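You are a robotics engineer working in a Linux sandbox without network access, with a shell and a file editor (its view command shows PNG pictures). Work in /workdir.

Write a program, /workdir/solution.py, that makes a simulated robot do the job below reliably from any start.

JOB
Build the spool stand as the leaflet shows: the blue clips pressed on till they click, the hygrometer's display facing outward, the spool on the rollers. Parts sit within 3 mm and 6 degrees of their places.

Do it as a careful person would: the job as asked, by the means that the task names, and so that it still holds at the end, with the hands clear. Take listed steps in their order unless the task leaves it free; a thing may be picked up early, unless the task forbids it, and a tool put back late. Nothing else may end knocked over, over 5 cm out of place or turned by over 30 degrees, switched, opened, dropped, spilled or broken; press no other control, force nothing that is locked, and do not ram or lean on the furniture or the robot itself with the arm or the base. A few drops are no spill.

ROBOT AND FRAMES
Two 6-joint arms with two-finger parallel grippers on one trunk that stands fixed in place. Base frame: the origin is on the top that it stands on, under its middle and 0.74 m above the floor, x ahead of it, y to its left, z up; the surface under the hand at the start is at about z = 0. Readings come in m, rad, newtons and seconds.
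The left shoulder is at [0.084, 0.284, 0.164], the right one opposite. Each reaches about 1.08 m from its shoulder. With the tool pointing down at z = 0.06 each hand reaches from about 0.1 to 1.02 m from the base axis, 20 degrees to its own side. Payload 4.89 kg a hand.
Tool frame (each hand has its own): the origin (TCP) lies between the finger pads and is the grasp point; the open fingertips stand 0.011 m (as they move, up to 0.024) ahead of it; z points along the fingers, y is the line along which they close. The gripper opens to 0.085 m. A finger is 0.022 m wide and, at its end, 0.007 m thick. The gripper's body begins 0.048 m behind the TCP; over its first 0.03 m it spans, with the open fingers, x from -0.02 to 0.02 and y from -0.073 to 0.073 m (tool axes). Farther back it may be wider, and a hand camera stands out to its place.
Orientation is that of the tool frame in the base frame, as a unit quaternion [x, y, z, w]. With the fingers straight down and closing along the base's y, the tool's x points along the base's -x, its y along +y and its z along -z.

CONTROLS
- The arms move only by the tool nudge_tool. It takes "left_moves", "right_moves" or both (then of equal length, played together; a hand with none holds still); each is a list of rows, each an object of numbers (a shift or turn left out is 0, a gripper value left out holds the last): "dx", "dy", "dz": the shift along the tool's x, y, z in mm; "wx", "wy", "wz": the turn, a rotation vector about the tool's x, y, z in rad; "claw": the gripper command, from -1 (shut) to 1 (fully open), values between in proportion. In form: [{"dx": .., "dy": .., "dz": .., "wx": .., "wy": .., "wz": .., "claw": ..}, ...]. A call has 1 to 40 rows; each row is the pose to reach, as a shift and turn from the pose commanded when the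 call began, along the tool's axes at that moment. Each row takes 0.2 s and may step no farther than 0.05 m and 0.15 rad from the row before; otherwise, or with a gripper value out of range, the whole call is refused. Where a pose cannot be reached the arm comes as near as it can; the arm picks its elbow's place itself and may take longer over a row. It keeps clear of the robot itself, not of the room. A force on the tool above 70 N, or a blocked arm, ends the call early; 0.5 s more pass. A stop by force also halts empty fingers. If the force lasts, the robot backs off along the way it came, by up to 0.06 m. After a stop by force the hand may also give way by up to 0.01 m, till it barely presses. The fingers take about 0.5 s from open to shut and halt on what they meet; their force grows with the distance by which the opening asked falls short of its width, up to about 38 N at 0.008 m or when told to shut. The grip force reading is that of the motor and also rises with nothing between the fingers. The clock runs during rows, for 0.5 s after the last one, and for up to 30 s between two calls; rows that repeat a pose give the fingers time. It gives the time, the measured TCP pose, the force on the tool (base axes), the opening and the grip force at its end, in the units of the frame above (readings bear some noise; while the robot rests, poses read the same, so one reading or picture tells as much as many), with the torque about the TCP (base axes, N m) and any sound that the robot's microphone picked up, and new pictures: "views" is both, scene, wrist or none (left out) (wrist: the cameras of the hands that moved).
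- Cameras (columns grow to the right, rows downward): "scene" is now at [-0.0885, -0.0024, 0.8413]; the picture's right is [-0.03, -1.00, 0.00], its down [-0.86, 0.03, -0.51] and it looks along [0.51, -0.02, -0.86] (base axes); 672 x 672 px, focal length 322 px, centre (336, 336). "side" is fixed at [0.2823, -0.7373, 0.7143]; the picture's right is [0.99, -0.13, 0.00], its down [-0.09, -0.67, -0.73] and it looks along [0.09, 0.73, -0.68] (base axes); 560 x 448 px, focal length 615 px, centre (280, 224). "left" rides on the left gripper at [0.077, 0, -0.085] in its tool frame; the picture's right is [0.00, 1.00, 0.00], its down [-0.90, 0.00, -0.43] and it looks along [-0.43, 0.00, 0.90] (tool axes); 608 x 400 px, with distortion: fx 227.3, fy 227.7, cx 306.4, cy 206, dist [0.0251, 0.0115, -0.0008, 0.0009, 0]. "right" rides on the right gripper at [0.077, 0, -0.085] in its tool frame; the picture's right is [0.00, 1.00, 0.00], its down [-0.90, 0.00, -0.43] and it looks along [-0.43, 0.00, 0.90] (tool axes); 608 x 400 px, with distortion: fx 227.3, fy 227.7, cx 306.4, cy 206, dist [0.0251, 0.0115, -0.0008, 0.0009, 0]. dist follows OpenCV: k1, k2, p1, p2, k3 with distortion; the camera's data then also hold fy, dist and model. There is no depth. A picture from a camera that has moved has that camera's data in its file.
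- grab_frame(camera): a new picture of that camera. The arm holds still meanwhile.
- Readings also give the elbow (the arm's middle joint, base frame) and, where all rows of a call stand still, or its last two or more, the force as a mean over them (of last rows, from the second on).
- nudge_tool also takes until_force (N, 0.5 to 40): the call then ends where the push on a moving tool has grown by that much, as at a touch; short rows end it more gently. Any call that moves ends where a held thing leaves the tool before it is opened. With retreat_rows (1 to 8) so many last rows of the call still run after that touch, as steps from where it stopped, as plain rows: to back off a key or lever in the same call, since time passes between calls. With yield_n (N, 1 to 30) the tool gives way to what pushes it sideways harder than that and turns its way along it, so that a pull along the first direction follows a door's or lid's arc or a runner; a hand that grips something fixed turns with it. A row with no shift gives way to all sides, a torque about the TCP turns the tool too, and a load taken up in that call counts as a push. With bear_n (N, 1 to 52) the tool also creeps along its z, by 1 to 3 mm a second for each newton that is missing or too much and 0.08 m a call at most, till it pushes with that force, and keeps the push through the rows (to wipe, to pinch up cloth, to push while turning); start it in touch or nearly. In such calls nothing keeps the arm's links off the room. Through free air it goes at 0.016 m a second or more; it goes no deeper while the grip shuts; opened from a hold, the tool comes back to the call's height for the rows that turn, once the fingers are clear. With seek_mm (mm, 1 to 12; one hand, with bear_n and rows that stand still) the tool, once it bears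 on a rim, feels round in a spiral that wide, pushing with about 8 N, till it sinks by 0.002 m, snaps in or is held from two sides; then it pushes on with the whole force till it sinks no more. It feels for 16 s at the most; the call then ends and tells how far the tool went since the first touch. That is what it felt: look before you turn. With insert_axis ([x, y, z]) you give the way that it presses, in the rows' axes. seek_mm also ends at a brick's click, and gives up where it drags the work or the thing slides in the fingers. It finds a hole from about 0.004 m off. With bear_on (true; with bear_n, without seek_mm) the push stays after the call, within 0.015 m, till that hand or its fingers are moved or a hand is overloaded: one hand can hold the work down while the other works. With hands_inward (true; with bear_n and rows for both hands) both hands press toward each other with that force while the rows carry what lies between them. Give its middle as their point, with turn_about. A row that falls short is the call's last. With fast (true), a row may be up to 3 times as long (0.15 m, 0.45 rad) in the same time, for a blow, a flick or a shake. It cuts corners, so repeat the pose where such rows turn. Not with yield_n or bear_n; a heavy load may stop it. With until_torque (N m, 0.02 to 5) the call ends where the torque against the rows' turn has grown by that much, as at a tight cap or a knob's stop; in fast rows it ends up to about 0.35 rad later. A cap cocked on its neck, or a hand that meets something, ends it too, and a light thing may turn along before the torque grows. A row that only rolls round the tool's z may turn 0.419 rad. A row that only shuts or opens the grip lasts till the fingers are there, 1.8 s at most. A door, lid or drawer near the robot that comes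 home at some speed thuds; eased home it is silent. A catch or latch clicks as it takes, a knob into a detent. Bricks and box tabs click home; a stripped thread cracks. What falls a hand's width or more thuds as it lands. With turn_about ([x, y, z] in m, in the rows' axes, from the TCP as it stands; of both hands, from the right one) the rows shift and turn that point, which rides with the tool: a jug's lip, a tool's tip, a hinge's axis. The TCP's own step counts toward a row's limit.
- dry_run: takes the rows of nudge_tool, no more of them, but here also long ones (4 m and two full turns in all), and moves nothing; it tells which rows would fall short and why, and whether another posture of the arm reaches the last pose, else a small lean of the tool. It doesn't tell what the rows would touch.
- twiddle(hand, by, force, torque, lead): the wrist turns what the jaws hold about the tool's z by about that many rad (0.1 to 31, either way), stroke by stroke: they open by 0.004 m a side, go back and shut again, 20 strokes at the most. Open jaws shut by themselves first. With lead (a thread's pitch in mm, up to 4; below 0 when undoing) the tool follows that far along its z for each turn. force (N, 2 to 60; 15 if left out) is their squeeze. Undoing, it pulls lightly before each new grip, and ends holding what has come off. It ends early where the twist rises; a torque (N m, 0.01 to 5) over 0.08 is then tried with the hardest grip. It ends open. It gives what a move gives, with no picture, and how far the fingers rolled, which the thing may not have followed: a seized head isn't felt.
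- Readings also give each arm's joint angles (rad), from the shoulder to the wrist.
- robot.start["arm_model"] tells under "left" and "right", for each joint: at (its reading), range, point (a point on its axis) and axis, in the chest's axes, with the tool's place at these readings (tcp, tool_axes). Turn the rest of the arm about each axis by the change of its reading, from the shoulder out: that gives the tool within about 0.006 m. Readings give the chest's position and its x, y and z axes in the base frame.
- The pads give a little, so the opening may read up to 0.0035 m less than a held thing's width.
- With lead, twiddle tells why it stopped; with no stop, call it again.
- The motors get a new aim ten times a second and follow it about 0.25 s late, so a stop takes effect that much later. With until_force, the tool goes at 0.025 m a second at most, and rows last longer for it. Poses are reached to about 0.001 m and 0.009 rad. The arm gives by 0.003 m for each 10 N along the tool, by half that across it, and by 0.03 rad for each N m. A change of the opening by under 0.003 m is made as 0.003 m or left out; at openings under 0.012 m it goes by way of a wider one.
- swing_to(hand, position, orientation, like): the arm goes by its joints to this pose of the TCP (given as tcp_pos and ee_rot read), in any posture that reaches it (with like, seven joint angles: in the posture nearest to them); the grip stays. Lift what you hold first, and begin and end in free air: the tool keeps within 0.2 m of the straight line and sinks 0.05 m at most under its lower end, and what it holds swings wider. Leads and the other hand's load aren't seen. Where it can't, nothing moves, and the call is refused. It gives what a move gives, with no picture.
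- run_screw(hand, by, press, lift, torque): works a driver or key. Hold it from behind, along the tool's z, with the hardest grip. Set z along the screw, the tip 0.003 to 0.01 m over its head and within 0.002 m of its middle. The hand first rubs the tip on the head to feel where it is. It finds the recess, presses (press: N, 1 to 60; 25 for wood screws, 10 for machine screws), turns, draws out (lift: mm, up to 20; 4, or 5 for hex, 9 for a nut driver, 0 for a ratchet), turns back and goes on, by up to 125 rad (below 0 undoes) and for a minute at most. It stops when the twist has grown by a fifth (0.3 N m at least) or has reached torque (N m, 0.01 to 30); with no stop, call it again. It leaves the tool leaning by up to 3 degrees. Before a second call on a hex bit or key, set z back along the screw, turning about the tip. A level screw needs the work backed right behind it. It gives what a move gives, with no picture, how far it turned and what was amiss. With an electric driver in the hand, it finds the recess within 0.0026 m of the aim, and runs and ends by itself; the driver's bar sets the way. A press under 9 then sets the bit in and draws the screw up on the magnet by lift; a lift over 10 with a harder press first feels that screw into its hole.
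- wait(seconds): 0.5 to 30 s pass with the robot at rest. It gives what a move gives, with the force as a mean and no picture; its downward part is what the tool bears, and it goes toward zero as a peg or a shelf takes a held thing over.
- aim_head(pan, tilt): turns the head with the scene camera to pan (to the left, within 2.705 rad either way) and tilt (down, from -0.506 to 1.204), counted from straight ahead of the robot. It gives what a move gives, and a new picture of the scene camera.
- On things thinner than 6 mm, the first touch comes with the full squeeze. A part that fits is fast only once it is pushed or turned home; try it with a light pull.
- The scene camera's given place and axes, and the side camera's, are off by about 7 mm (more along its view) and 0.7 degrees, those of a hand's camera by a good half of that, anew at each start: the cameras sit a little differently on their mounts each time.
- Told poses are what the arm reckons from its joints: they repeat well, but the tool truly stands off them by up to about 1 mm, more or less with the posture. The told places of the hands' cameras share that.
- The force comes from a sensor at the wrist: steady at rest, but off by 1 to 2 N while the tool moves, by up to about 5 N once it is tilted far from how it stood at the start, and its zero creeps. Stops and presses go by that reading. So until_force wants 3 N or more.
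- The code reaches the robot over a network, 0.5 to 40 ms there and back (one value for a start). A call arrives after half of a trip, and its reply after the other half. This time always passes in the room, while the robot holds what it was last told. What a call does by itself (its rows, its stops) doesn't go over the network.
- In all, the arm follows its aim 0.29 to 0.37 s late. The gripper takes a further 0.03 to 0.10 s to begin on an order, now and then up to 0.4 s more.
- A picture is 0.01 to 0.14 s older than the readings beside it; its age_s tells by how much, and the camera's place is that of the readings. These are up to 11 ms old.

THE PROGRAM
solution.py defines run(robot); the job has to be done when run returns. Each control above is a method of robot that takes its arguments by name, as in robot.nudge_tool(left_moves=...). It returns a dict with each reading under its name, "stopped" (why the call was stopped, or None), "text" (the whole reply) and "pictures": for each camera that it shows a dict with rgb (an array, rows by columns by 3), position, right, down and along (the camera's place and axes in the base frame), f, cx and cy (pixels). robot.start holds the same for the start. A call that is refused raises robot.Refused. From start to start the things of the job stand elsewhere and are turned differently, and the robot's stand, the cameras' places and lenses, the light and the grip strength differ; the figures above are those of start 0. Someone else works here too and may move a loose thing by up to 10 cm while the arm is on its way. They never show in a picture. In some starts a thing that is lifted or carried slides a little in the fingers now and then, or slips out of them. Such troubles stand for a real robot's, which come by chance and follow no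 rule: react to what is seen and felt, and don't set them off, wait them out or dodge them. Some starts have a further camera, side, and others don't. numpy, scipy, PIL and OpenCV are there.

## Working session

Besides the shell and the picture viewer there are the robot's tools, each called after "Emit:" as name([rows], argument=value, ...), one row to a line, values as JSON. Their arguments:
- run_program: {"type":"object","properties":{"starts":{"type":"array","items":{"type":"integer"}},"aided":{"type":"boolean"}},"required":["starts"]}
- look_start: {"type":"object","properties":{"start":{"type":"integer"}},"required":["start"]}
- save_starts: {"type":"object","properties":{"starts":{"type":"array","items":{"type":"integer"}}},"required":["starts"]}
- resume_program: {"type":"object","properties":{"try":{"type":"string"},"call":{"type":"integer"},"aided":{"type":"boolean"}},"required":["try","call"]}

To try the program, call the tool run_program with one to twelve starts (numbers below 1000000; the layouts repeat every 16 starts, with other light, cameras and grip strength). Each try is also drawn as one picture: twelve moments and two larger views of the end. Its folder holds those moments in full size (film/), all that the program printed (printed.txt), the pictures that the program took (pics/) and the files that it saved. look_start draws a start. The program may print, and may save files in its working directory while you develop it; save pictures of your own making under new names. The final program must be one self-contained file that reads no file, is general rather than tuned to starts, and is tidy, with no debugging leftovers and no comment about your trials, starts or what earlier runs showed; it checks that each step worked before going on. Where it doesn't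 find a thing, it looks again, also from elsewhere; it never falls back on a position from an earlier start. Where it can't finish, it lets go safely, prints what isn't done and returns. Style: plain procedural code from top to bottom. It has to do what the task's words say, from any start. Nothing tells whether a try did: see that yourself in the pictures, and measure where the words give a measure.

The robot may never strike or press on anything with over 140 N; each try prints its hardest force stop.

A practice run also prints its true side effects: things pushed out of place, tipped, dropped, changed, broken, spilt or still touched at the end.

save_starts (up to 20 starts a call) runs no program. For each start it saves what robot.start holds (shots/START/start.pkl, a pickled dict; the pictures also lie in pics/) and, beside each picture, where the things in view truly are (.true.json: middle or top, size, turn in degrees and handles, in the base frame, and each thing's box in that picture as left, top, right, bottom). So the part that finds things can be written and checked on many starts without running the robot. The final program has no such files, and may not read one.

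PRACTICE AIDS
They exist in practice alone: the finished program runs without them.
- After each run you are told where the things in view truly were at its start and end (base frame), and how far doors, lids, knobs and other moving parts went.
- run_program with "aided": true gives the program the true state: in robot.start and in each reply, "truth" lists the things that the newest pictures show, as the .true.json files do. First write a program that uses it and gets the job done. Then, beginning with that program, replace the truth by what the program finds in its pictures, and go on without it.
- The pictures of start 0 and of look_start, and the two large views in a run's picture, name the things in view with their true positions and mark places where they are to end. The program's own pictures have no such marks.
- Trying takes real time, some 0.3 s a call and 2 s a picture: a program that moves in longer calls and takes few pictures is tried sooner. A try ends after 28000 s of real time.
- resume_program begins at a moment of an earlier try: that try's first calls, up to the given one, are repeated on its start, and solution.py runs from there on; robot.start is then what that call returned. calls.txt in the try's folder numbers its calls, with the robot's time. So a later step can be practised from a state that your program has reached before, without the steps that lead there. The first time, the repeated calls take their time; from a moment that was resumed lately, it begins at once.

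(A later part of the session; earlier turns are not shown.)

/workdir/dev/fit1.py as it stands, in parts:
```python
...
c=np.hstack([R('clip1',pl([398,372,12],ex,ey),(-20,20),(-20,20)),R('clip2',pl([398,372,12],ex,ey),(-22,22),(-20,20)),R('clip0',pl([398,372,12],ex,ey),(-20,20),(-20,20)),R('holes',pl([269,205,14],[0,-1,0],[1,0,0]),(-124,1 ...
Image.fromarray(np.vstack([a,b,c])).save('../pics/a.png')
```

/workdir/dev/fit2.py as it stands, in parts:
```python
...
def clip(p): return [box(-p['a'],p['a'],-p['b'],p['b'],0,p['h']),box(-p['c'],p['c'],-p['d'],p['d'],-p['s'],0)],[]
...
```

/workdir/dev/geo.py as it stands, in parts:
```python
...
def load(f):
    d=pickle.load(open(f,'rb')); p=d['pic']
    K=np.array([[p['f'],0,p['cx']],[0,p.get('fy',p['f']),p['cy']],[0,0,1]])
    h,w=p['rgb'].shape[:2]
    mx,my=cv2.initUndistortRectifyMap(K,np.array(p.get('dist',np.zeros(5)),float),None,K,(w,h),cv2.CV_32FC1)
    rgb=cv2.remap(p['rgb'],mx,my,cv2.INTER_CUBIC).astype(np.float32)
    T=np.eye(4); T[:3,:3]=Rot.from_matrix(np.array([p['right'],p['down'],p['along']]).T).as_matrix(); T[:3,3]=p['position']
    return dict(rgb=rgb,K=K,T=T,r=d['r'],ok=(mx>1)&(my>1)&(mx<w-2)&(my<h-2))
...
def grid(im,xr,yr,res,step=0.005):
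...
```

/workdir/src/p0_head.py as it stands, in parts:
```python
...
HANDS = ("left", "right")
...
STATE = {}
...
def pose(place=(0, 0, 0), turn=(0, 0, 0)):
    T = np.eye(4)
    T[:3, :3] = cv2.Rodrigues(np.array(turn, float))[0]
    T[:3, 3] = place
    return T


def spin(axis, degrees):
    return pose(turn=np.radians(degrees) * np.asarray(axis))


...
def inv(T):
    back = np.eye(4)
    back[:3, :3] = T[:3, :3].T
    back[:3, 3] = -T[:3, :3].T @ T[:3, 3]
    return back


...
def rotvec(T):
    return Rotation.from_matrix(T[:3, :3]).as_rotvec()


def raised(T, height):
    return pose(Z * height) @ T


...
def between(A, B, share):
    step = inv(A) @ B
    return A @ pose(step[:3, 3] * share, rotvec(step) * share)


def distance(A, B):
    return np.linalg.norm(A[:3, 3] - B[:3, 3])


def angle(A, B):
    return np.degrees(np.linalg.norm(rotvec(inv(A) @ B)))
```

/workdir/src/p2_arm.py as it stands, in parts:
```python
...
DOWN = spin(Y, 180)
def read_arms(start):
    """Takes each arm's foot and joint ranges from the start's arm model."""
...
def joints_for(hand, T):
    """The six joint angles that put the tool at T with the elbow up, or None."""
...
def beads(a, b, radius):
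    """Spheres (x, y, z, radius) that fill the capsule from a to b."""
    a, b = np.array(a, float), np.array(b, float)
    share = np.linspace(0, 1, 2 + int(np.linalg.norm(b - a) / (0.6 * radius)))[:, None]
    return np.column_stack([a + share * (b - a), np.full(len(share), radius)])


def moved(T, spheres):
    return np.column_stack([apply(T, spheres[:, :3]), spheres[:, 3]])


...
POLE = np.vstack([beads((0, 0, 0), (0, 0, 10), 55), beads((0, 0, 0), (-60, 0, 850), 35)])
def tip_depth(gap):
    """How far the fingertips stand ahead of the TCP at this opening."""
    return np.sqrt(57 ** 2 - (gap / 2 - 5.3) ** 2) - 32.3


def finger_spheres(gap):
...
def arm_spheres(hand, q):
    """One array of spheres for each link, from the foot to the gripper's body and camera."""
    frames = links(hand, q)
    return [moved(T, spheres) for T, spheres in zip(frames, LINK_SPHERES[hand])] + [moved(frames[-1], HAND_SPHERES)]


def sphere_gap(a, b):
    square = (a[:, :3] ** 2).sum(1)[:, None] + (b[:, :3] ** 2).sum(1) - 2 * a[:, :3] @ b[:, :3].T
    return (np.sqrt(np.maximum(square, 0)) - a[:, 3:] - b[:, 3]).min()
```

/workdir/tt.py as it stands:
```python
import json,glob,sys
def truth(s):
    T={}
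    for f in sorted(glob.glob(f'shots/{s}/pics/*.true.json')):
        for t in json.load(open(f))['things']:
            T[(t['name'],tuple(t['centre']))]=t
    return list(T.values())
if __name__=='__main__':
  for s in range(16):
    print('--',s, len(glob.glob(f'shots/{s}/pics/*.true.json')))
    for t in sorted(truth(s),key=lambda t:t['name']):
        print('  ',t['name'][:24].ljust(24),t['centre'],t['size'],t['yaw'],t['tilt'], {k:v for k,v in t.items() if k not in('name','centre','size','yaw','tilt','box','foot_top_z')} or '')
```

View /workdir/start0/pics/000_scene.png

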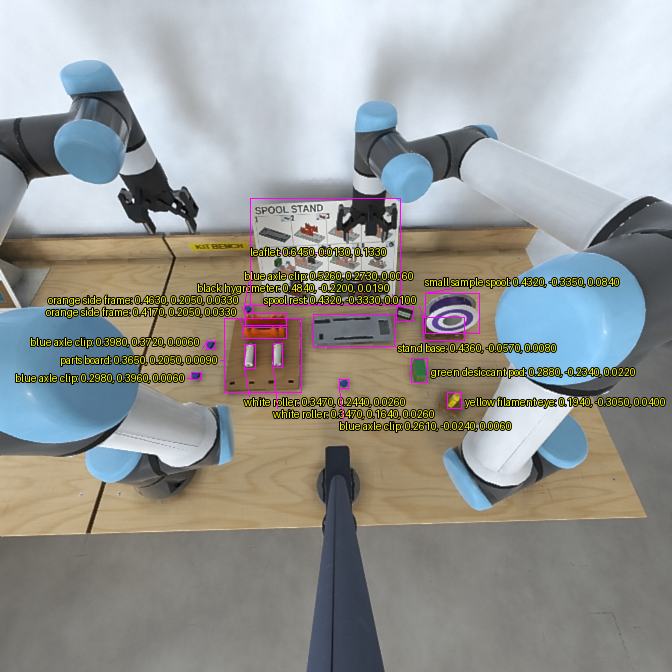

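View /workdir/start0/pics/000_side.png

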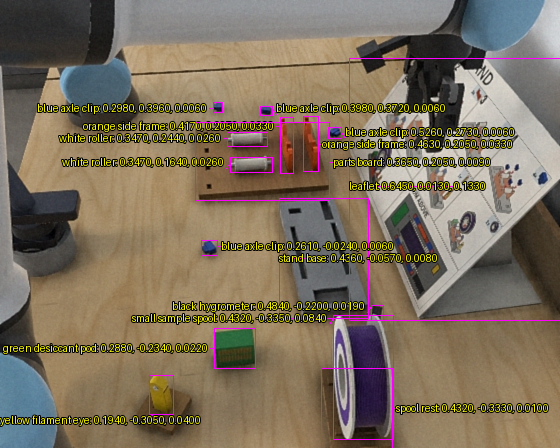

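```bash
cd /workdir; cat solution.py | tail -60; python3 -c "
import pickle
L=pickle.load(open('runs/008_start0/log.pkl','rb'))
print(len(L))
for l in L[:6]: print(l[0],l[1],l[4][:400])
"; python3 -c "
from tt import *
for t in truth(0): print(t)
"
```

```text
POLE = np.vstack([beads((0, 0, 0), (0, 0, 10), 55), beads((0, 0, 0), (-60, 0, 850), 35)])


def tip_depth(gap):
    """How far the fingertips stand ahead of the TCP at this opening."""
    return np.sqrt(57 ** 2 - (gap / 2 - 5.3) ** 2) - 32.3


def finger_spheres(gap):
    key = "fingers", round(gap)
    if key not in STATE:
        tip, half = tip_depth(gap), gap / 2
        pad = [(x, y, z, 0.3) for x in np.linspace(-10.7, 10.7, 7) for y in (0.3, 3.5, 6.7) for z in (-0.3, -3, -6, -10, -15, -21, -28, -37)]
        one = np.vstack([pad, beads((0, 7, -11), (0, 9, -36), 5), beads((-6, 12, -44), (6, 12, -44), 9),
                         beads((-11, 28, -48), (11, 28, -48), 9)]) + [0, half, tip, 0]
        for x in (-10, 10):
            one = np.vstack([one, beads((x, half + 28, tip - 50), (x, 55, -80), 10), beads((x, half + 11, tip - 48), (x, 16, -75), 9)])
        STATE[key] = np.vstack([one, one * [1, -1, 1, 1]])
    return STATE[key]


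def arm_spheres(hand, q):
    """One array of spheres for each link, from the foot to the gripper's body and camera."""
    frames = links(hand, q)
    return [moved(T, spheres) for T, spheres in zip(frames, LINK_SPHERES[hand])] + [moved(frames[-1], HAND_SPHERES)]


def sphere_gap(a, b):
    square = (a[:, :3] ** 2).sum(1)[:, None] + (b[:, :3] ** 2).sum(1) - 2 * a[:, :3] @ b[:, :3].T
    return (np.sqrt(np.maximum(square, 0)) - a[:, 3:] - b[:, 3]).min()


import pickle, re
def run(robot):
    read_arms(robot.start); r=robot.start
    def tool(h): return pose(np.array(r[h+'_tcp_pos'])*1000,Rotation.from_quat(r[h+'_ee_rot']).as_rotvec())
    def row(A,B):
        D=inv(A)@B; return dict(zip(['dx','dy','dz','wx','wy','wz'],map(float,[*D[:3,3],*rotvec(D)])))
    for h in HANDS:
        print(joints_for(h,tool(h)),r[h+'_joint angles'],tool_at(h,np.delete(r[h+'_joint angles'],2))[:3,3],tool(h)[:3,3])
        T=pose((400,SIDE[h]*520,330))@DOWN
        r=robot.nudge_tool(**{h+'_moves':[row(tool(h),between(tool(h),T,a)) for a in np.linspace(0,1,15)[1:]]})
    rng=np.random.default_rng(1); log=[]
    for i in range(420):
        h=HANDS[i%2]; s=SIDE[h]; kind=i//2%3
        while True:
            az=np.radians(rng.uniform(-80,80)); 
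            c=[np.array([60,420*s,0]),np.zeros(3),np.array([60,-420*s,0])][kind]
            if kind==2: az=np.radians(rng.uniform(-10,90))*s
            d=np.array([np.cos(az),np.sin(az),0]); z=rng.choice([25,25,60,120,250])
            R=spin(Z,rng.uniform(-180,180))@spin(Y,rng.choice([0,0,20,-20,40,-40]))@DOWN@spin(Z,rng.choice([0,0,90]))
            A=pose(c+d*[420,300,420][kind]+Z*z)@R; B=pose(c+d*[110,30,110][kind]+Z*z)@R
            q0=joints_for(h,tool(h)); qa=joints_for(h,A)
            if qa is not None: break
        rows=[row(tool(h),tool_at(h,q0+(qa-q0)*a)) for a in np.linspace(0,1,9)[1:]]+[row(tool(h),between(A,B,a)) for a in np.linspace(0,1,32)[1:]]
        try: t=robot.dry_run(**{h+'_moves':rows})['text']
        except robot.Refused as e: t='REFUSED '+str(e)
        log.append((h,kind,A,B,t,{k:r[k+'_joint angles'] for k in HANDS}))
    pickle.dump(log,open('log.pkl','wb'))
    for l in log[:4]: print(l[4][:400])
420
left 0 left hand would fall short: row 31, 32, 33, 34, 35, 36, 37, 38, 39 (row 31: the arm would meet the robot's body; short by 0.004 m and 0.0 rad; no clear posture reaches the last pose from here)
right 0 right hand would fall short: row 37, 38, 39 (row 37: the arm can't take that pose from this posture; short by 0.004 m and 0.0 rad; no clear posture reaches the last pose from here; it does with the tool turned by [0.122, 0.227, 0.0] rad about the base axes)
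left 1 left hand would fall short: row 36, 37, 38, 39 (row 36: the arm would meet the robot's body; short by 0.003 m and 0.0 rad; no clear posture reaches the last pose from here)
right 1 right hand would fall short: row 8, 9, 10, 11, 12, 13, 14, 15, 16, 17, 18, 19, 20, 21, 22, 23, 24, 25, 26, 27, 28, 29, 30, 31, 32, 33, 34, 35, 36, 37, 38, 39 (row 8: joint 6 at its end (1 is at the shoulder); short by 0.005 m and 0.349 rad; no clear posture reaches the last pose from here)
left 2 left hand would fall short: row 8, 9, 10, 11, 12, 13, 14, 15, 16, 17, 18, 19, 20, 21, 22, 23, 24, 25, 26, 27, 28, 29, 30, 31, 32, 33, 34, 35, 36, 37, 38, 39 (row 8: joint 6 at its end (1 is at the shoulder); short by 0.013 m and 0.524 rad; no clear posture reaches the last pose from here)
right 2 right hand would fall short: row 28, 29, 30, 31, 32, 33, 34, 35, 36, 37, 38, 39 (row 28: the arm would meet the other arm; short by 0.01 m and 0.0 rad; no clear posture reaches the last pose from here)
{'name': 'stand base', 'centre': [0.436, -0.057, 0.008], 'size': [0.24, 0.096, 0.016], 'yaw': 91.0, 'tilt': 0, 'foot_top_z': [0.0, 0.016], 'box': [279, 198, 368, 318]}
{'name': 'orange side frame', 'centre': [0.417, 0.205, 0.033], 'size': [0.116, 0.008, 0.054], 'yaw': -90.0, 'tilt': 0, 'foot_top_z': [0.006, 0.06], 'box': [280, 117, 293, 173]}
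{'name': 'white roller', 'centre': [0.347, 0.244, 0.026], 'size': [0.024, 0.024, 0.075], 'yaw': -90.0, 'tilt': 90, 'foot_top_z': [0.013, 0.038], 'box': [227, 132, 267, 146]}
{'name': 'orange side frame', 'centre': [0.463, 0.205, 0.033], 'size': [0.116, 0.008, 0.054], 'yaw': -90.0, 'tilt': 0, 'foot_top_z': [0.006, 0.06], 'box': [303, 116, 318, 171]}
{'name': 'white roller', 'centre': [0.347, 0.164, 0.026], 'size': [0.024, 0.024, 0.075], 'yaw': -90.0, 'tilt': 90, 'foot_top_z': [0.013, 0.038], 'box': [230, 157, 272, 172]}
{'name': 'green desiccant pod', 'centre': [0.288, -0.234, 0.022], 'size': [0.028, 0.052, 0.044], 'yaw': -89.0, 'tilt': 0, 'foot_top_z': [0.0, 0.044], 'box': [214, 328, 255, 368]}
{'name': 'black hygrometer', 'centre': [0.484, -0.22, 0.019], 'size': [0.048, 0.014, 0.038], 'yaw': -113.0, 'tilt': 0, 'foot_top_z': [0.0, 0.038], 'box': [371, 305, 383, 320]}
{'name': 'yellow filament eye', 'centre': [0.194, -0.305, 0.04], 'size': [0.014, 0.02, 0.068], 'yaw': -119.0, 'tilt': 0, 'foot_top_z': [0.006, 0.074], 'box': [149, 375, 173, 414]}
{'name': 'small sample spool', 'centre': [0.432, -0.335, 0.084], 'size': [0.14, 0.14, 0.044], 'yaw': -93.0, 'tilt': 90, 'foot_top_z': [0.012, 0.156], 'box': [333, 315, 393, 439]}
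{'name': 'blue axle clip', 'centre': [0.298, 0.396, 0.006], 'size': [0.022, 0.012, 0.019], 'yaw': 85.0, 'tilt': 90, 'foot_top_z': [0.0, 0.012], 'box': [213, 102, 222, 112]}
{'name': 'blue axle clip', 'centre': [0.398, 0.372, 0.006], 'size': [0.022, 0.012, 0.019], 'yaw': -22.0, 'tilt': 90, 'foot_top_z': [0.0, 0.012], 'box': [260, 106, 272, 115]}
{'name': 'blue axle clip', 'centre': [0.261, -0.024, 0.006], 'size': [0.022, 0.012, 0.019], 'yaw': 116.0, 'tilt': 90, 'foot_top_z': [0.0, 0.012], 'box': [201, 240, 217, 255]}
{'name': 'blue axle clip', 'centre': [0.526, 0.273, 0.006], 'size': [0.022, 0.012, 0.019], 'yaw': -144.0, 'tilt': 90, 'foot_top_z': [0.0, 0.012], 'box': [328, 127, 341, 138]}
{'name': 'leaflet', 'centre': [0.645, 0.013, 0.133], 'size': [0.42, 0.193, 0.265], 'yaw': -88.0, 'tilt': 0, 'foot_top_z': [0.0, 0.265], 'box': [349, 58, 560, 320]}
{'name': 'spool rest', 'centre': [0.432, -0.333, 0.01], 'size': [0.112, 0.072, 0.02], 'yaw': -93.0, 'tilt': 0, 'foot_top_z': [0.0, 0.02], 'box': [321, 368, 392, 448]}
{'name': 'parts board', 'centre': [0.365, 0.205, 0.009], 'size': [0.204, 0.232, 0.018], 'yaw': -90.0, 'tilt': 0, 'foot_top_z': [0.0, 0.018], 'box': [195, 122, 329, 200]}
```

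```bash
cd /workdir; cat > dev/cal1.py <<'E'
import sys,pickle,re
exec(open('src/p0_head.py').read()); exec(open('src/p2_arm.py').read())
np.set_printoptions(precision=2,suppress=True,linewidth=200)
st=pickle.load(open('shots/0/start.pkl','rb')); read_arms(st)
print(STATE['range','left'],STATE['range','right'])
L=pickle.load(open('runs/008_start0/log.pkl','rb'))
from collections import Counter
C=Counter(); out=[]
for h,kind,A,B,t,J in L:
    m=re.search(r'\(row (\d+): ([^;]*); short by ([\d.]+) m and ([\d.]+) rad',t)
    if not m: C[kind,t[:40]]+=1; continue
    row=int(m[1]); why=m[2]; C[kind,why,row<=8]+=1
    if row>8:
        a=(row-8)/31-float(m[3])*1000/distance(A,B); T=between(A,B,a); q=joints_for(h,T)
        if 'meet' in why and q is not None:
            o='left' if h=='right' else 'right'
            S=arm_spheres(h,q); S[-1]=np.vstack([S[-1],moved(T,finger_spheres(85))]); O=arm_spheres(o,np.delete(J[o],2))
            g={}
            for i in range(2,6): g['pole',i]=sphere_gap(S[i],POLE)
            for i in range(3,6):
                for j in range(0,min(i-1,3)): 
                    if (i,j) not in((3,2),(4,2)): g['own',i,j]=sphere_gap(S[i],S[j])
            for i in range(1,6):
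                for j in range(6): g['oth',i,j]=sphere_gap(S[i],O[j])
            k=sorted(g,key=g.get)[:2]; out.append((why[19:],k[0],round(g[k[0]]),k[1],round(g[k[1]]),T[:3,3].round(),h))
        elif 'meet' not in why: 
            if q is not None: print(h,why,q,m[3],m[4])
for k in sorted(C,key=str): print(k,C[k])
from itertools import groupby
for k,g in groupby(sorted(out,key=lambda o:str(o[:2])),key=lambda o:o[:2]): print(k,sorted(o[2] for o in g))
E
python3 dev/cal1.py
```

```text
[[-2.89  2.89]
 [-1.58  1.87]
 [ 0.11  2.78]
 [-1.07  4.68]
 [-2.89  2.89]
 [-2.97  2.97]] [[-2.89  2.89]
 [-1.58  1.87]
 [ 0.11  2.78]
 [-1.07  4.68]
 [-2.89  2.89]
 [-2.97  2.97]]
(0, "the arm can't take that pose from this posture", False) 5
(0, "the arm would meet the robot's body", False) 110
(0, "the arm would meet the robot's body", True) 1
(0, 'every row is in reach') 10
(0, 'joint 6 at its end (1 is at the shoulder)', False) 2
(0, 'joint 6 at its end (1 is at the shoulder)', True) 12
(1, "the arm would meet the robot's body", False) 74
(1, "the arm would meet the robot's body", True) 3
(1, 'every row is in reach') 11
(1, 'joint 6 at its end (1 is at the shoulder)', False) 3
(1, 'joint 6 at its end (1 is at the shoulder)', True) 13
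(1, 'the arm would meet the other arm', False) 7
(1, 'the arm would meet the other arm', True) 29
(2, "the arm would meet the robot's body", False) 3
(2, "the arm would meet the robot's body", True) 8
(2, 'joint 6 at its end (1 is at the shoulder)', False) 2
(2, 'joint 6 at its end (1 is at the shoulder)', True) 24
(2, 'the arm would meet the other arm', False) 101
(2, 'the arm would meet the other arm', True) 2
("the robot's body", ('oth', 3, 1)) [0]
("the robot's body", ('own', 3, 0)) [19, 20, 22, 22]
("the robot's body", ('own', 3, 1)) [13, 13, 13, 14, 14, 15, 16, 16, 16, 16, 16, 16, 16, 16, 16, 17, 17, 17, 17, 17, 17, 17, 17, 17, 17, 18, 18, 18, 18, 18, 18, 18, 19, 20, 22, 24, 24, 25, 25, 25, 25, 26]
("the robot's body", ('own', 5, 0)) [-4, -2, -1, 2, 7, 7, 7, 7, 8, 10, 10, 11, 12, 13, 14, 14, 14, 16, 18, 18, 18, 19, 19, 19, 20, 20, 20, 21, 21, 22, 22, 22, 22, 22, 23, 24, 24, 24, 24, 25, 27, 27, 28, 30, 34, 38, 57]
("the robot's body", ('own', 5, 1)) [20, 20]
("the robot's body", ('own', 5, 2)) [59]
("the robot's body", ('pole', 2)) [11, 18]
("the robot's body", ('pole', 3)) [-73, -66, -58, -50, -38, -31, -28, -25, 1]
("the robot's body", ('pole', 4)) [-40, -34, -22, -17, -9, -7]
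("the robot's body", ('pole', 5)) [-43, -43, -42, -40, -39, -37, -35, -34, -32, -29, -28, -27, -24, -23, -23, -23, -22, -22, -22, -22, -21, -17, -16, -16, -12, -11, -9, -6, -5, -5, -5, -4, -4, -3, -3, -2, -1, -1, -1, 0, 0, 0, 0, 0, 0, 0, 1, 1, 1, 1, 1, 3, 4, 5, 6, 7, 7, 8, 10, 10]
('the other arm', ('oth', 3, 0)) [8, 12, 12, 13, 17, 19]
('the other arm', ('oth', 3, 1)) [-8, -3, 4, 18, 18, 28]
('the other arm', ('oth', 4, 0)) [8, 12, 13, 14, 16, 17, 17, 18, 19, 20, 22, 23, 25]
('the other arm', ('oth', 4, 1)) [-5, -5, -4, -3, 5, 5, 6, 7, 15, 15, 17, 20, 28, 38, 42, 46]
('the other arm', ('oth', 5, 0)) [-12, -11, -10, -8, -3, -3, -3, -2, -2, -2, -1, -1, 0, 2, 3, 4, 4, 4, 6, 7, 7, 7, 7, 8, 8, 9, 9, 9, 10, 10, 11, 12, 12, 14, 15, 16, 16, 17, 18, 19, 20, 21, 22, 23, 25]
('the other arm', ('oth', 5, 1)) [-18, -11, -9, 2, 2, 3, 4, 7, 13, 13, 15, 16, 18, 21, 23, 30]
('the other arm', ('pole', 3)) [-3, 0, 14, 16]
```

```bash
cd /workdir; cat >> dev/cal1.py <<'E'
from scipy.optimize import least_squares
D=[]
for h,kind,A,B,t,J in L:
    m=re.search(r'\(row (\d+): ([^;]*); short by ([\d.]+) m and ([\d.]+) rad',t)
    if m and kind==1 and int(m[1])>8 and 'body' in m[2]:
        a=(int(m[1])-8)/31-float(m[3])*1000/distance(A,B); T=between(A,B,a); q=joints_for(h,T)
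        if q is None: continue
        S=arm_spheres(h,q); S[-1]=np.vstack([S[-1],moved(T,finger_spheres(85))]); D.append((np.vstack(S[2:]),T))
def P(p): return np.vstack([beads((p[0],0,0),(p[0],0,p[1]),p[2])[[0,-1]],np.c_[np.linspace((p[3],0,0),(p[4],0,850),80),np.full(80,p[5])]])
f=lambda p:np.array([sphere_gap(S,P(p))-15 for S,T in D])
r=least_squares(f,[0,10,55,0,-60,35],loss='soft_l1',f_scale=5,diff_step=None); print(r.x,np.sort(f(r.x)).round())
E
python3 dev/cal1.py | tail -5
```

```text
('the other arm', ('oth', 5, 0)) [-12, -11, -10, -8, -3, -3, -3, -2, -2, -2, -1, -1, 0, 2, 3, 4, 4, 4, 6, 7, 7, 7, 7, 8, 8, 9, 9, 9, 10, 10, 11, 12, 12, 14, 15, 16, 16, 17, 18, 19, 20, 21, 22, 23, 25]
('the other arm', ('oth', 5, 1)) [-18, -11, -9, 2, 2, 3, 4, 7, 13, 13, 15, 16, 18, 21, 23, 30]
('the other arm', ('pole', 3)) [-3, 0, 14, 16]
[ -43.98    2.23   81.41   23.91 -165.49   -5.53] [-16. -13. -10.  -9.  -9.  -8.  -8.  -7.  -6.  -6.  -6.  -5.  -5.  -5.  -4.  -4.  -4.  -4.  -3.  -3.  -3.  -3.  -3.  -3.  -3.  -2.  -2.  -2.  -2.  -2.  -2.  -2.  -2.  -2.  -1.  -1.  -1.  -0.   0.
   1.   1.   1.   1.   2.   2.   2.   2.   2.   3.   3.   4.   4.   4.   4.   4.   5.   5.   5.   5.   5.   6.   6.   6.   8.   8.   8.   9.  10.  10.  11.  11.  22.  24.]
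```

```bash
cd /workdir; cat >> dev/cal1.py <<'E'
import matplotlib; matplotlib.use('Agg'); import matplotlib.pyplot as plt
fig,ax=plt.subplots(1,2,figsize=(14,9))
for S,T in D:
    S=S[(S[:,0]-S[:,3]<160)&(abs(S[:,1])<160)]
    for x,y,z,r in S:
        if abs(y)<r: ax[0].add_patch(plt.Circle((x,z),np.sqrt(r*r-y*y),color='b',alpha=0.1))
        if abs(z-100)<r: ax[1].add_patch(plt.Circle((x,y),np.sqrt(r*r-(z-100)**2),color='b',alpha=0.1))
ax[0].set_xlim(-200,200); ax[0].set_ylim(-20,600); ax[1].set_xlim(-200,200); ax[1].set_ylim(-200,200)
for a in ax: a.set_aspect(1); a.grid()
plt.savefig('pics/a.png',dpi=70)
E
python3 dev/cal1.py | tail -1
```

```text
   1.   1.   1.   1.   2.   2.   2.   2.   2.   3.   3.   4.   4.   4.   4.   4.   5.   5.   5.   5.   5.   6.   6.   6.   8.   8.   8.   9.  10.  10.  11.  11.  22.  24.]Traceback (most recent call last):
  File "/workdir/dev/cal1.py", line 42, in <module>
    import matplotlib; matplotlib.use('Agg'); import matplotlib.pyplot as plt
    ^^^^^^^^^^^^^^^^^
ModuleNotFoundError: No module named 'matplotlib'
```

```bash
cd /workdir; python3 - <<'E'
s=open('dev/cal1.py').read()
s=s[:s.index('import matplotlib')]+'''
im=np.full((700,900,3),255,np.float32)
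for S,T in D:
    m=np.zeros((700,900),np.uint8)
    for x,y,z,r in S:
        if abs(y)<r and x<240: cv2.circle(m,(int(x+200),int(650-z)),int(np.sqrt(r*r-y*y)),1,-1)
        if abs(z-100)<r and x>-200: cv2.circle(m,(int(x+700),int(350-y)),int(np.sqrt(r*r-(z-100)**2)),1,-1)
    im[m>0]*=[0.85,0.85,1]
im=im.astype(np.uint8)
for z in range(0,700,50): im[650-z,:450]=0
for x in range(-200,250,50): im[:,x+200]=0
cv2.circle(im,(700,350),50,(255,0,0)); cv2.circle(im,(700,350),2,(255,0,0))
cv2.imwrite('pics/a.png',im[...,::-1])
'''
open('dev/cal1.py','w').write(s)
E
python3 dev/cal1.py | tail -1
```

```text
   1.   1.   1.   1.   2.   2.   2.   2.   2.   3.   3.   4.   4.   4.   4.   4.   5.   5.   5.   5.   5.   6.   6.   6.   8.   8.   8.   9.  10.  10.  11.  11.  22.  24.]
```

View /workdir/pics/a.png

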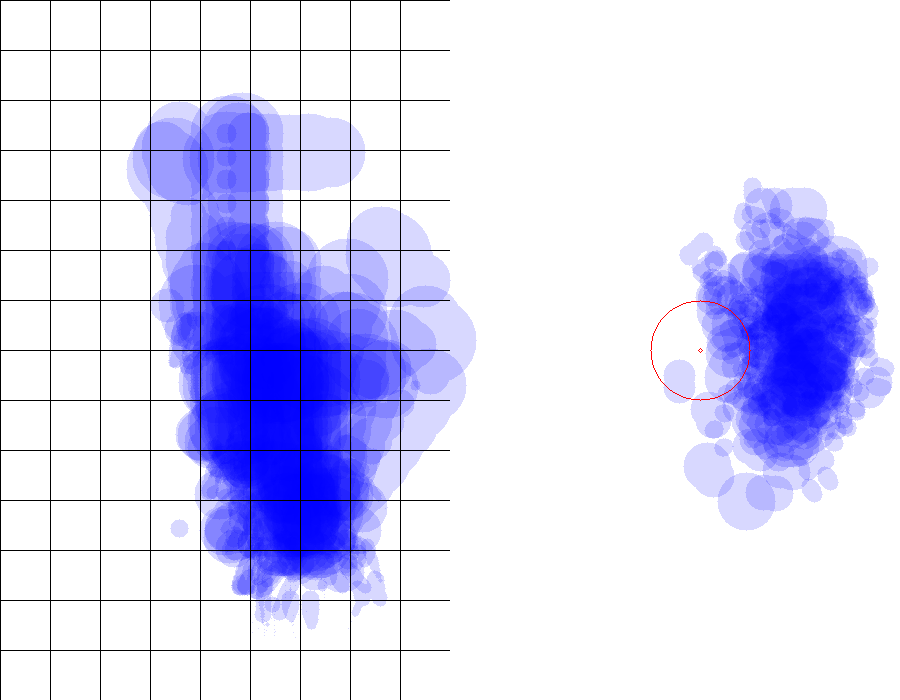

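```bash
cd /workdir; cat dev/e5.py; cat runs/007_start0/printed.txt | tail -30; cat runs/007_start0/calls.txt | tail -5; ls runs/007_start0; ls runs/005_start0 | head -50
```

```text
def run(robot):
    S['robot']=robot; S['r']=robot.start
    h='left'
    go(h,[0.43,-0.0,0.2],DOWN)
    log=[]
    for key,step,n in [('dy',0.2,14),('dy',-0.2,14),('dx',0.2,14),('dx',-0.2,14),('dz',0.3,14),('wz',0.001,16),('wz',-0.001,16),('wx',0.001,14),('wy',0.001,14)]:
        for i in range(n):
            r=nud(h,[{key:step}]); log.append((key,step,r[h+'_tcp_pos'],r[h+'_ee_rot'],r[h+'_joint angles']))
    rng=np.random.default_rng(0)
    for i in range(30):
        d=rng.normal(size=6)*[8,8,8,.03,.03,.03]
        r=nud(h,[dict(zip(['dx','dy','dz','wx','wy','wz'],map(float,d))),dict()]); log.append(('rnd',0,r[h+'_tcp_pos'],r[h+'_ee_rot'],r[h+'_joint angles']))
    pickle.dump(log,open('log.pkl','wb'))
157 136.7 s nudge_tool
158 137.8 s nudge_tool
159 138.8 s nudge_tool
160 139.8 s nudge_tool
161 140.8 s nudge_tool
calls.txt
film
film.png
log.pkl
pics
printed.txt
solution.py
base0.pkl
base1.pkl
base2.pkl
base3.pkl
base4.pkl
base5.pkl
base6.pkl
base7.pkl
calls.txt
clip0.pkl
clip1.pkl
clip2.pkl
eye0.pkl
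eye1.pkl
eye2.pkl
film
film.png
fing-0.5.pkl
fing-0.8.pkl
fing-1.pkl
fing0.5.pkl
fing0.pkl
fing1.pkl
frame0.pkl
frame1.pkl
frame2.pkl
frame3.pkl
frame4.pkl
holes.pkl
hyg0.pkl
hyg1.pkl
pics
pod0.pkl
pod1.pkl
printed.txt
roller0.pkl
roller1.pkl
roller2.pkl
roller3.pkl
solution.py
spool0.pkl
spool1.pkl
spool2.pkl
```

```bash
cd /workdir; cat dev/e4.py; cat runs/006_start0/printed.txt | cut -c1-330 | tail -40; cat dev/mont.py
```

```text
def run(robot):
    S['robot']=robot; S['r']=robot.start
    h='left'
    go('right',[0.35,-0.6,0.35],DOWN)
    R=Rz(-90)@DOWN
    go(h,[0.417,0.2043,0.12],R); claw(h,30)
    z=0.005+0.020+tipz(8)
    print(fine(h,np.array([0.4168,0.2043,z]),R))
    st(h,'at'); claw(h,0); st(h,'grip')
    go(h,[0.4168,0.2043,z+0.004],R); st(h,'lift')
    go(h,[0.4168,0.2043,z+0.09],R); st(h,'lift'); snap(h,'held')
    B=Rz(91.08); c=np.array([0.4359,-0.05716,0])+B@[0,0.034,0]; R=Rz(-90+1.08+0.1)@DOWN
    zt=z-0.005-0.0012+0.016
    go(h,c+[0,0,zt+0.05],R)
    for off in [(0,0),(0,0.5),(0,1),(0,2),(1,0),(2,0)]:
        p=c+B@[off[0]*1e-3,off[1]*1e-3,0]+[0,0,zt+0.003]
        print('OFF',off,fine(h,p,R),B.T@(pose(h)[0]-c)*1000,zt)
        nud(h,[dict(dz=d) for d in range(2,18,2)],until_force=8); st(h,'  down')
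        print('   rel',B.T@(pose(h)[0]-c-[0,0,zt])*1000)
        go(h,pose(h)[0]*[1,1,0]+[0,0,zt+0.004],R)
    tru('base frame')
    p=c+B@[0.001,0.0015,0]+[0,0,zt+0.002]; fine(h,p,R)
    nud(h,[dict()]*2,bear_n=10,seek_mm=3); st(h,'seek'); print('   rel',B.T@(pose(h)[0]-c-[0,0,zt])*1000)
    tru('base frame')
    claw(h,25); st(h,'open'); go(h,c+[0,0,0.15],R); tru('base frame')
[(np.float64(0.4), np.float64(2.0)), (np.float64(0.32), np.float64(7.2)), (np.float64(0.45), np.float64(2.8)), (np.float64(0.92), np.float64(2.8)), (np.float64(0.3), np.float64(2.8)), (np.float64(0.45), np.float64(5.7))]
at [417.1 205.   50.1] F [0.0, -0.7, -1.4] M [0.09, 0.0, 0.0] gap 0.0301 0.0 None {}
grip [417.1 205.   50.1] F [0.0, -0.9, -0.7] M [0.09, 0.01, -0.01] gap 0.0079 37.9 None {'left_mean force': [0.04, -0.65, -0.89], 'right_mean force': [-0.18, 0.27, -0.14]}
lift [416.5 204.3  54. ] F [0.1, -0.8, -0.9] M [0.18, 0.01, 0.0] gap 0.0079 38.3 None {}
lift [416.4 204.1 140.1] F [1.0, -0.2, -2.0] M [0.04, 0.15, 0.0] gap 0.0079 38.0 None {}
OFF (0, 0) [(np.float64(0.84), np.float64(5.3)), (np.float64(0.54), np.float64(9.0)), (np.float64(0.7), np.float64(8.3)), (np.float64(0.32), np.float64(4.5)), (np.float64(0.23), np.float64(7.3)), (np.float64(0.32), np.float64(4.5))] [ 0.8857 -0.8108 62.3   ] 0.059585173510308814
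  down [402.6 -57.3  49.9] F [0.5, 0.0, 0.2] M [-0.01, 0.11, 0.0] gap 0.0079 38.1 stopped in row 8 (left hand): the force on the tool changed by as much as was asked; the commanded pose now lies on the row's line, as far along as the tool got {'stopped in row 8 (left hand)': "the force on the tool changed by as much as was asked
   rel [ 0.4877 -0.7033 -9.6852]
OFF (0, 0.5) [(np.float64(0.44), np.float64(5.6)), (np.float64(0.31), np.float64(3.6)), (np.float64(0.72), np.float64(3.6)), (np.float64(0.4), np.float64(4.9)), (np.float64(0.21), np.float64(4.9)), (np.float64(0.61), np.float64(3.6))] [-0.3895  0.5135 62.5   ] 0.059585173510308814
  down [401.4 -58.2  59.6] F [0.5, -0.8, -0.7] M [0.11, 0.05, 0.0] gap 0.0079 38.0 stopped in row 5 (left hand): the force on the tool changed by as much as was asked; the commanded pose now lies on the row's line, as far along as the tool got {'stopped in row 5 (left hand)': "the force on the tool changed by as much as was aske
   rel [-0.3895  0.5135  0.0148]
OFF (0, 1) [(np.float64(0.73), np.float64(6.6)), (np.float64(0.6), np.float64(6.7)), (np.float64(0.77), np.float64(8.1)), (np.float64(1.03), np.float64(13.2)), (np.float64(0.42), np.float64(4.5)), (np.float64(0.08), np.float64(9.0))] [-0.0764  1.2077 63.4   ] 0.059585173510308814
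  down [400.7 -58.6  60. ] F [-0.1, -1.0, -0.2] M [0.09, 0.05, -0.01] gap 0.0079 37.7 stopped in row 5 (left hand): the force on the tool changed by as much as was asked; the commanded pose now lies on the row's line, as far along as the tool got {'stopped in row 5 (left hand)': "the force on the tool changed by as much as was a
   rel [-0.7763  1.2209  0.4148]
OFF (0, 2) [(np.float64(0.46), np.float64(8.3)), (np.float64(0.6), np.float64(6.4)), (np.float64(0.83), np.float64(6.4)), (np.float64(0.39), np.float64(8.7)), (np.float64(0.45), np.float64(6.4)), (np.float64(0.6), np.float64(4.1))] [ 0.5386  1.9962 62.6   ] 0.059585173510308814
  down [400.  -57.5  59.8] F [0.0, -1.0, -0.3] M [0.08, 0.02, -0.01] gap 0.0079 37.9 stopped in row 4 (left hand): the force on the tool changed by as much as was asked; the commanded pose now lies on the row's line, as far along as the tool got {'stopped in row 4 (left hand)': "the force on the tool changed by as much as was as
   rel [0.3367 1.9    0.2148]
OFF (1, 0) [(np.float64(0.58), np.float64(10.0)), (np.float64(0.76), np.float64(4.5)), (np.float64(0.27), np.float64(4.5)), (np.float64(0.22), np.float64(4.5)), (np.float64(0.27), np.float64(6.4)), (np.float64(0.35), np.float64(8.7))] [-0.0217 -1.1938 62.5   ] 0.059585173510308814
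  down [402.7 -57.5  58.6] F [0.1, -0.9, -0.4] M [0.14, 0.07, 0.03] gap 0.0079 38.1 stopped in row 4 (left hand): the force on the tool changed by as much as was asked; the commanded pose now lies on the row's line, as far along as the tool got {'stopped in row 4 (left hand)': "the force on the tool changed by as much as was ask
   rel [ 0.2858 -0.7995 -0.9852]
OFF (2, 0) [(np.float64(0.51), np.float64(6.4)), (np.float64(0.72), np.float64(7.3)), (np.float64(0.44), np.float64(4.5)), (np.float64(1.01), np.float64(7.3)), (np.float64(0.62), np.float64(4.5)), (np.float64(0.66), np.float64(2.1))] [ 1.3064  0.2815 61.5   ] 0.059585173510308814
  down [402.4 -57.   49.8] F [0.5, -0.8, -0.5] M [0.03, 0.07, 0.01] gap 0.0079 37.4 stopped in row 8 (left hand): the force on the tool changed by as much as was asked; the commanded pose now lies on the row's line, as far along as the tool got {'stopped in row 8 (left hand)': "the force on the tool changed by as much as was ask
   rel [ 0.7914 -0.509  -9.7852]
TRUTH [('stand base', [0.436, -0.056, 0.008], 91.0, 0), ('orange side ', [0.402, -0.056, 0.047], -89.0, 1), ('orange side ', [0.463, 0.205, 0.033], -90.0, 0)]
seek [401.  -56.1  49.6] F [0.2, -1.0, -0.4] M [0.14, 0.02, 0.0] gap 0.0079 37.7 stopped in row 2 (left hand): it sank and bears again, or is held from two sides; the commanded pose is now the measured one {'left_mean force': [-0.15, -0.54, 5.85], 'right_mean force': [-0.19, 0.28, -0.15], 'the left tool went since the first touc
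   rel [ 1.7176  0.8738 -9.9852]
TRUTH [('stand base', [0.435, -0.056, 0.008], 91.0, 0), ('orange side ', [0.401, -0.056, 0.033], -89.0, 0), ('orange side ', [0.463, 0.205, 0.033], -90.0, 0)]
open [401.  -56.1  49.6] F [-0.1, -0.8, -0.9] M [0.11, -0.01, 0.0] gap 0.0248 0.1 None {'left_mean force': [-0.03, -0.87, -0.89], 'right_mean force': [-0.15, 0.25, -0.15]}
TRUTH [('stand base', [0.435, -0.056, 0.008], 91.0, 0), ('orange side ', [0.401, -0.056, 0.033], -89.0, 0), ('orange side ', [0.463, 0.205, 0.033], -90.0, 0)]
import sys,pickle,numpy as np,cv2
from PIL import Image
def load(f):
    if f.endswith('.pkl'): return pickle.load(open(f,'rb'))['pic']['rgb']
    return np.array(Image.open(f).convert('RGB'))
def mont(ims,out,cols=2,scale=1.0,rot=False):
    ims=[cv2.resize(np.ascontiguousarray(i[::-1,::-1] if rot else i),None,fx=scale,fy=scale,interpolation=cv2.INTER_CUBIC) for i in ims]
    h=max(i.shape[0] for i in ims); w=max(i.shape[1] for i in ims)
    M=np.zeros((h*((len(ims)+cols-1)//cols),w*cols,3),np.uint8)
    for k,i in enumerate(ims): M[(k//cols)*h:(k//cols)*h+i.shape[0],(k%cols)*w:(k%cols)*w+i.shape[1]]=i
    Image.fromarray(M).save(out)
if __name__=='__main__':
    out,cols,scale,rot=sys.argv[1],int(sys.argv[2]),float(sys.argv[3]),int(sys.argv[4])
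    mont([load(f) for f in sys.argv[5:]],out,cols,scale,rot)
```

```bash
cd /workdir; python3 dev/mont.py pics/a.png 2 1.5 1 runs/005_start0/clip1.pkl runs/005_start0/frame2.pkl runs/005_start0/base0.pkl runs/005_start0/hyg0.pkl
```

```text
(no output)
```

View /workdir/pics/a.png

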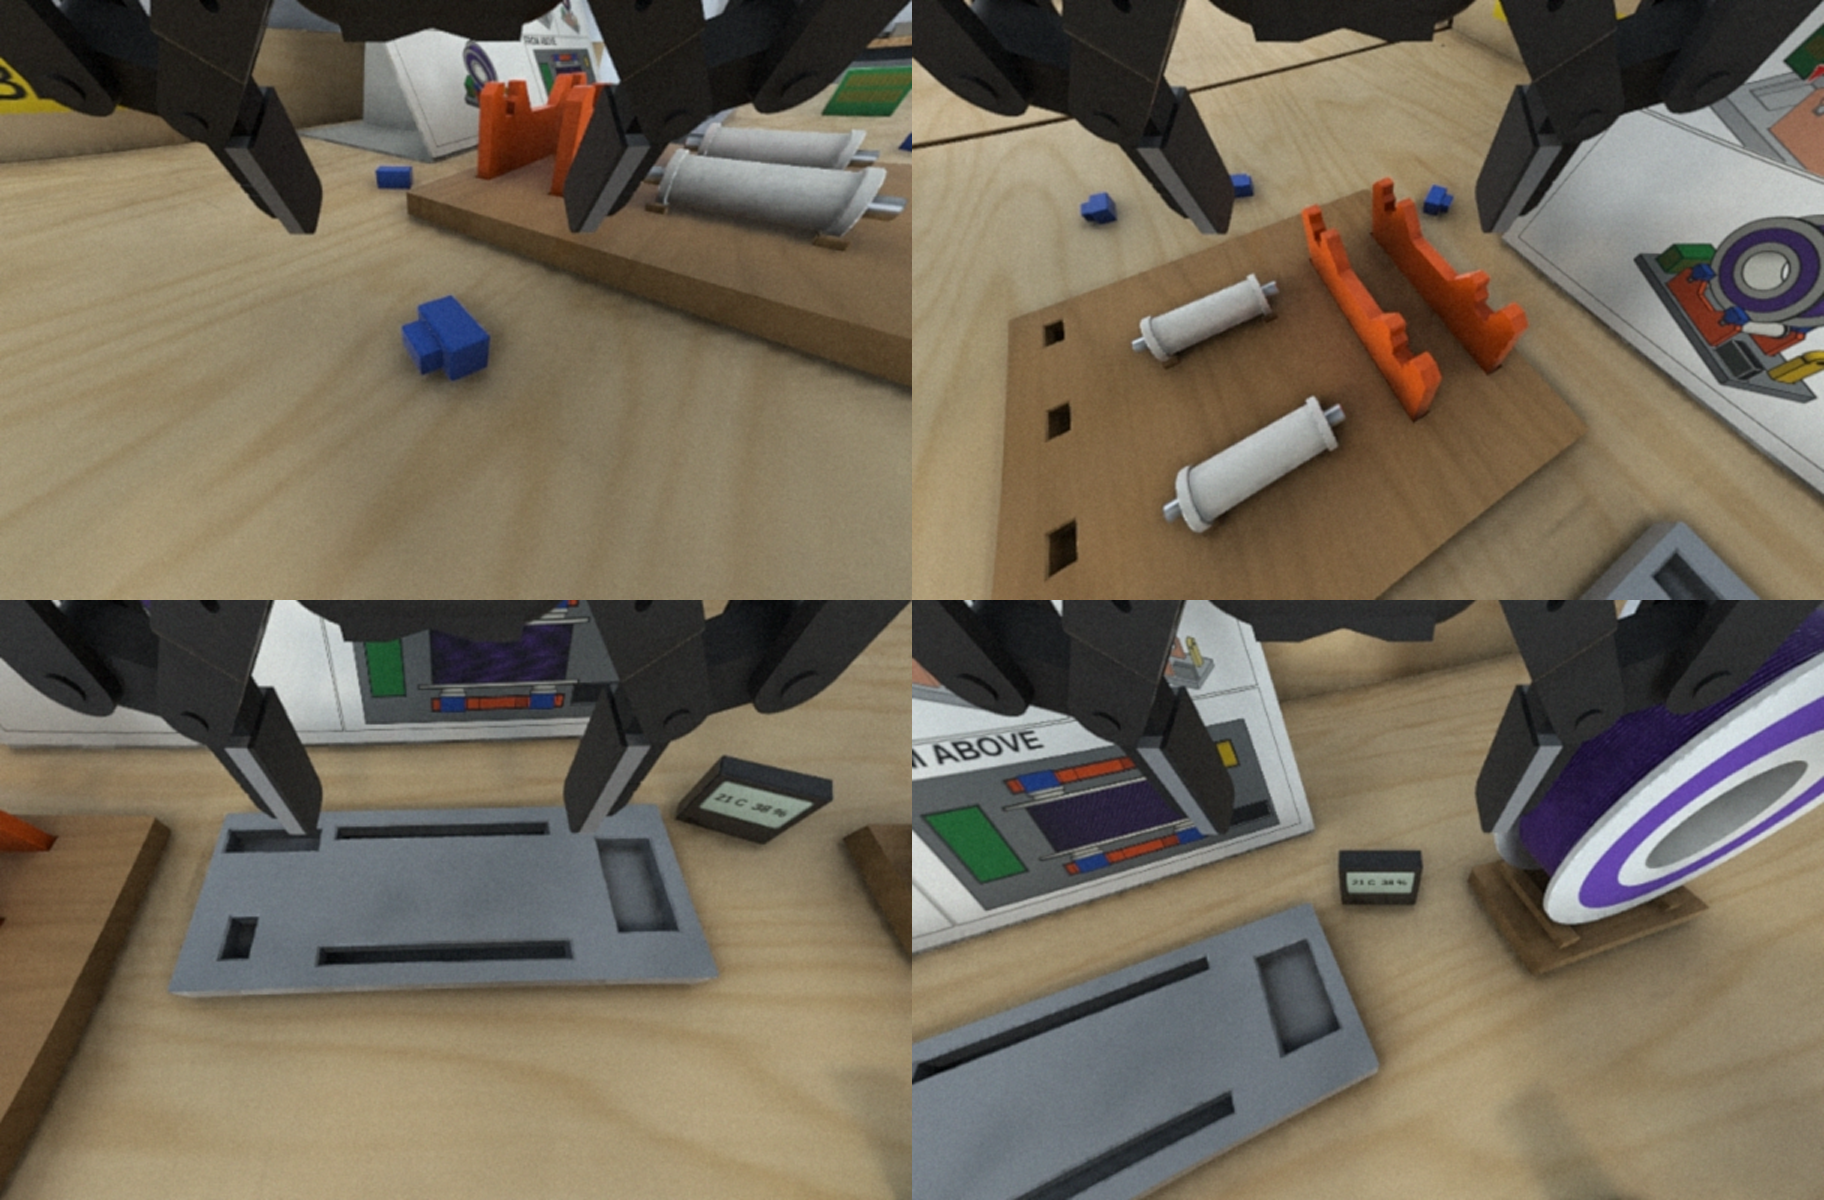

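```bash
cd /workdir; python3 - <<'E'
s=open('src/p2_arm.py').read()
s=s.replace("POLE = np.vstack([beads((0, 0, 0), (0, 0, 10), 55), beads((0, 0, 0), (-60, 0, 850), 35)])","POLE = np.vstack([beads((-25, 0, 0), (-25, 0, 30), 55), beads((-25, 0, 60), (-190, 0, 850), 25)])")
open('src/p2_arm.py','w').write(s)
E
cat > dev/lib1.py <<'E'
import pickle
np.set_printoptions(precision=2, suppress=True, linewidth=200)
S={}
def tool(h):
    r=S['r']; return pose(np.array(r[h+'_tcp_pos'])*1000,Rotation.from_quat(r[h+'_ee_rot']).as_rotvec())
def begin(robot):
    S['robot']=robot; S['r']=robot.start
    for h in HANDS: S[h]=tool(h)
def row(A,B,gap=None):
    D=inv(A)@B; r=dict(zip(['dx','dy','dz','wx','wy','wz'],map(float,[*D[:3,3],*rotvec(D)])))
    if gap is not None: r['claw']=float(np.clip(gap/42.5-1,-1,1))
    return r
def send(h,P,gap=None,**kw):
    r=S['r']=S['robot'].nudge_tool(**{h+'_moves':[row(S[h],T,gap) for T in P]},**kw)
    S[h]=tool(h) if r['stopped'] or 'bear_n' in kw else P[-1]
    return r
def line(A,B,step=35,turn=7):
    n=int(max(1,np.ceil(distance(A,B)/step),np.ceil(angle(A,B)/turn))); return [between(A,B,(i+1)/n) for i in range(n)]
def go(h,T,step=35,gap=None,**kw):
    P=line(S[h],T,step)
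    for i in range(0,len(P),40):
        r=send(h,P[i:i+40],gap,**kw)
        if r['stopped']: break
    return r
def claw(h,gap): return send(h,[S[h]]*3,gap)
def st(h,tag='',ref=None):
    r=S['r']; ex={k[:28]:str(v)[:70] for k,v in r.items() if k not in S['robot'].start and 'joints allow' not in k and 'stopped' not in k and 'right_mean' not in k}
    D=inv(S[h] if ref is None else ref)@tool(h)
    print(tag,D[:3,3],np.degrees(rotvec(D)),'F',r[h+'_force'],'gap',r[h+'_finger_gap'],r[h+'_gripper_force'],(r['stopped'] or '')[:75],ex or '')
def snap(c,name):
    r=S['robot'].grab_frame(camera=c); pickle.dump(dict(pic=r['pictures'][c],r={k:v for k,v in S['r'].items() if k!='pictures'}),open(name+'.pkl','wb'))
def tru(name,c='side'):
    r=S['robot'].grab_frame(camera=c); L=[t for t in r['truth'] if any(n in t['name'] for n in name.split())]
    print('TRUTH',[(t['name'][-6:],t['centre'],t['yaw'],t['tilt']) for t in L]); return L
def mk(h): pass
E
cat > dev/e7.py <<'E'
def run(robot):
    begin(robot); h='left'
    go('right',pose((350,-600,350))@DOWN)
    B=pose((435.9,-57.16,-1))@spin(Z,91.08)
    G=pose((0,0,20+tip_depth(8)))@spin(Z,0)@DOWN
    for x,y in((416.8,34),(462.8,-34)):
        F=pose((x,204.3,5))@spin(Z,-90+0.0); P=B@pose((0,y,6))@spin(Z,180)
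        go(h,raised(F@G,80),gap=26); st(h,'above'); go(h,F@G,15); claw(h,0); st(h,'grip'); go(h,raised(F@G,90),15); go(h,raised(P@G,80)); st(h,'over')
        go(h,raised(P@G,12),15); st(h,'near',P@G)
        send(h,[S[h]]*2,bear_n=8,seek_mm=3); st(h,'seek',P@G); claw(h,22); go(h,raised(S[h],90)); tru('base frame')
    G=pose((0,0,tip_depth(20)-8))@spin(Z,90)@DOWN
    for y,x in((164,-40),(244,40)):
        F=pose((347,y,25))@spin(Z,-90); P=B@pose((x,0,48.1))@spin(Z,180)
        go(h,raised(F@G,120),gap=40); st(h,'above'); go(h,F@G,15); claw(h,0); st(h,'grip'); go(h,raised(F@G,110),15); go(h,raised(P@G,80)); st(h,'over'); snap(h,f'roll{x}')
        go(h,raised(P@G,20),15); st(h,'near',P@G)
        go(h,raised(P@G,-3),2,until_force=5); st(h,'down',P@G); claw(h,32); go(h,raised(S[h],90)); tru('base roller')
    snap(h,'done')
E
cat src/p0_head.py src/p2_arm.py dev/lib1.py dev/e7.py > solution.py
```

```text
(no output)
```

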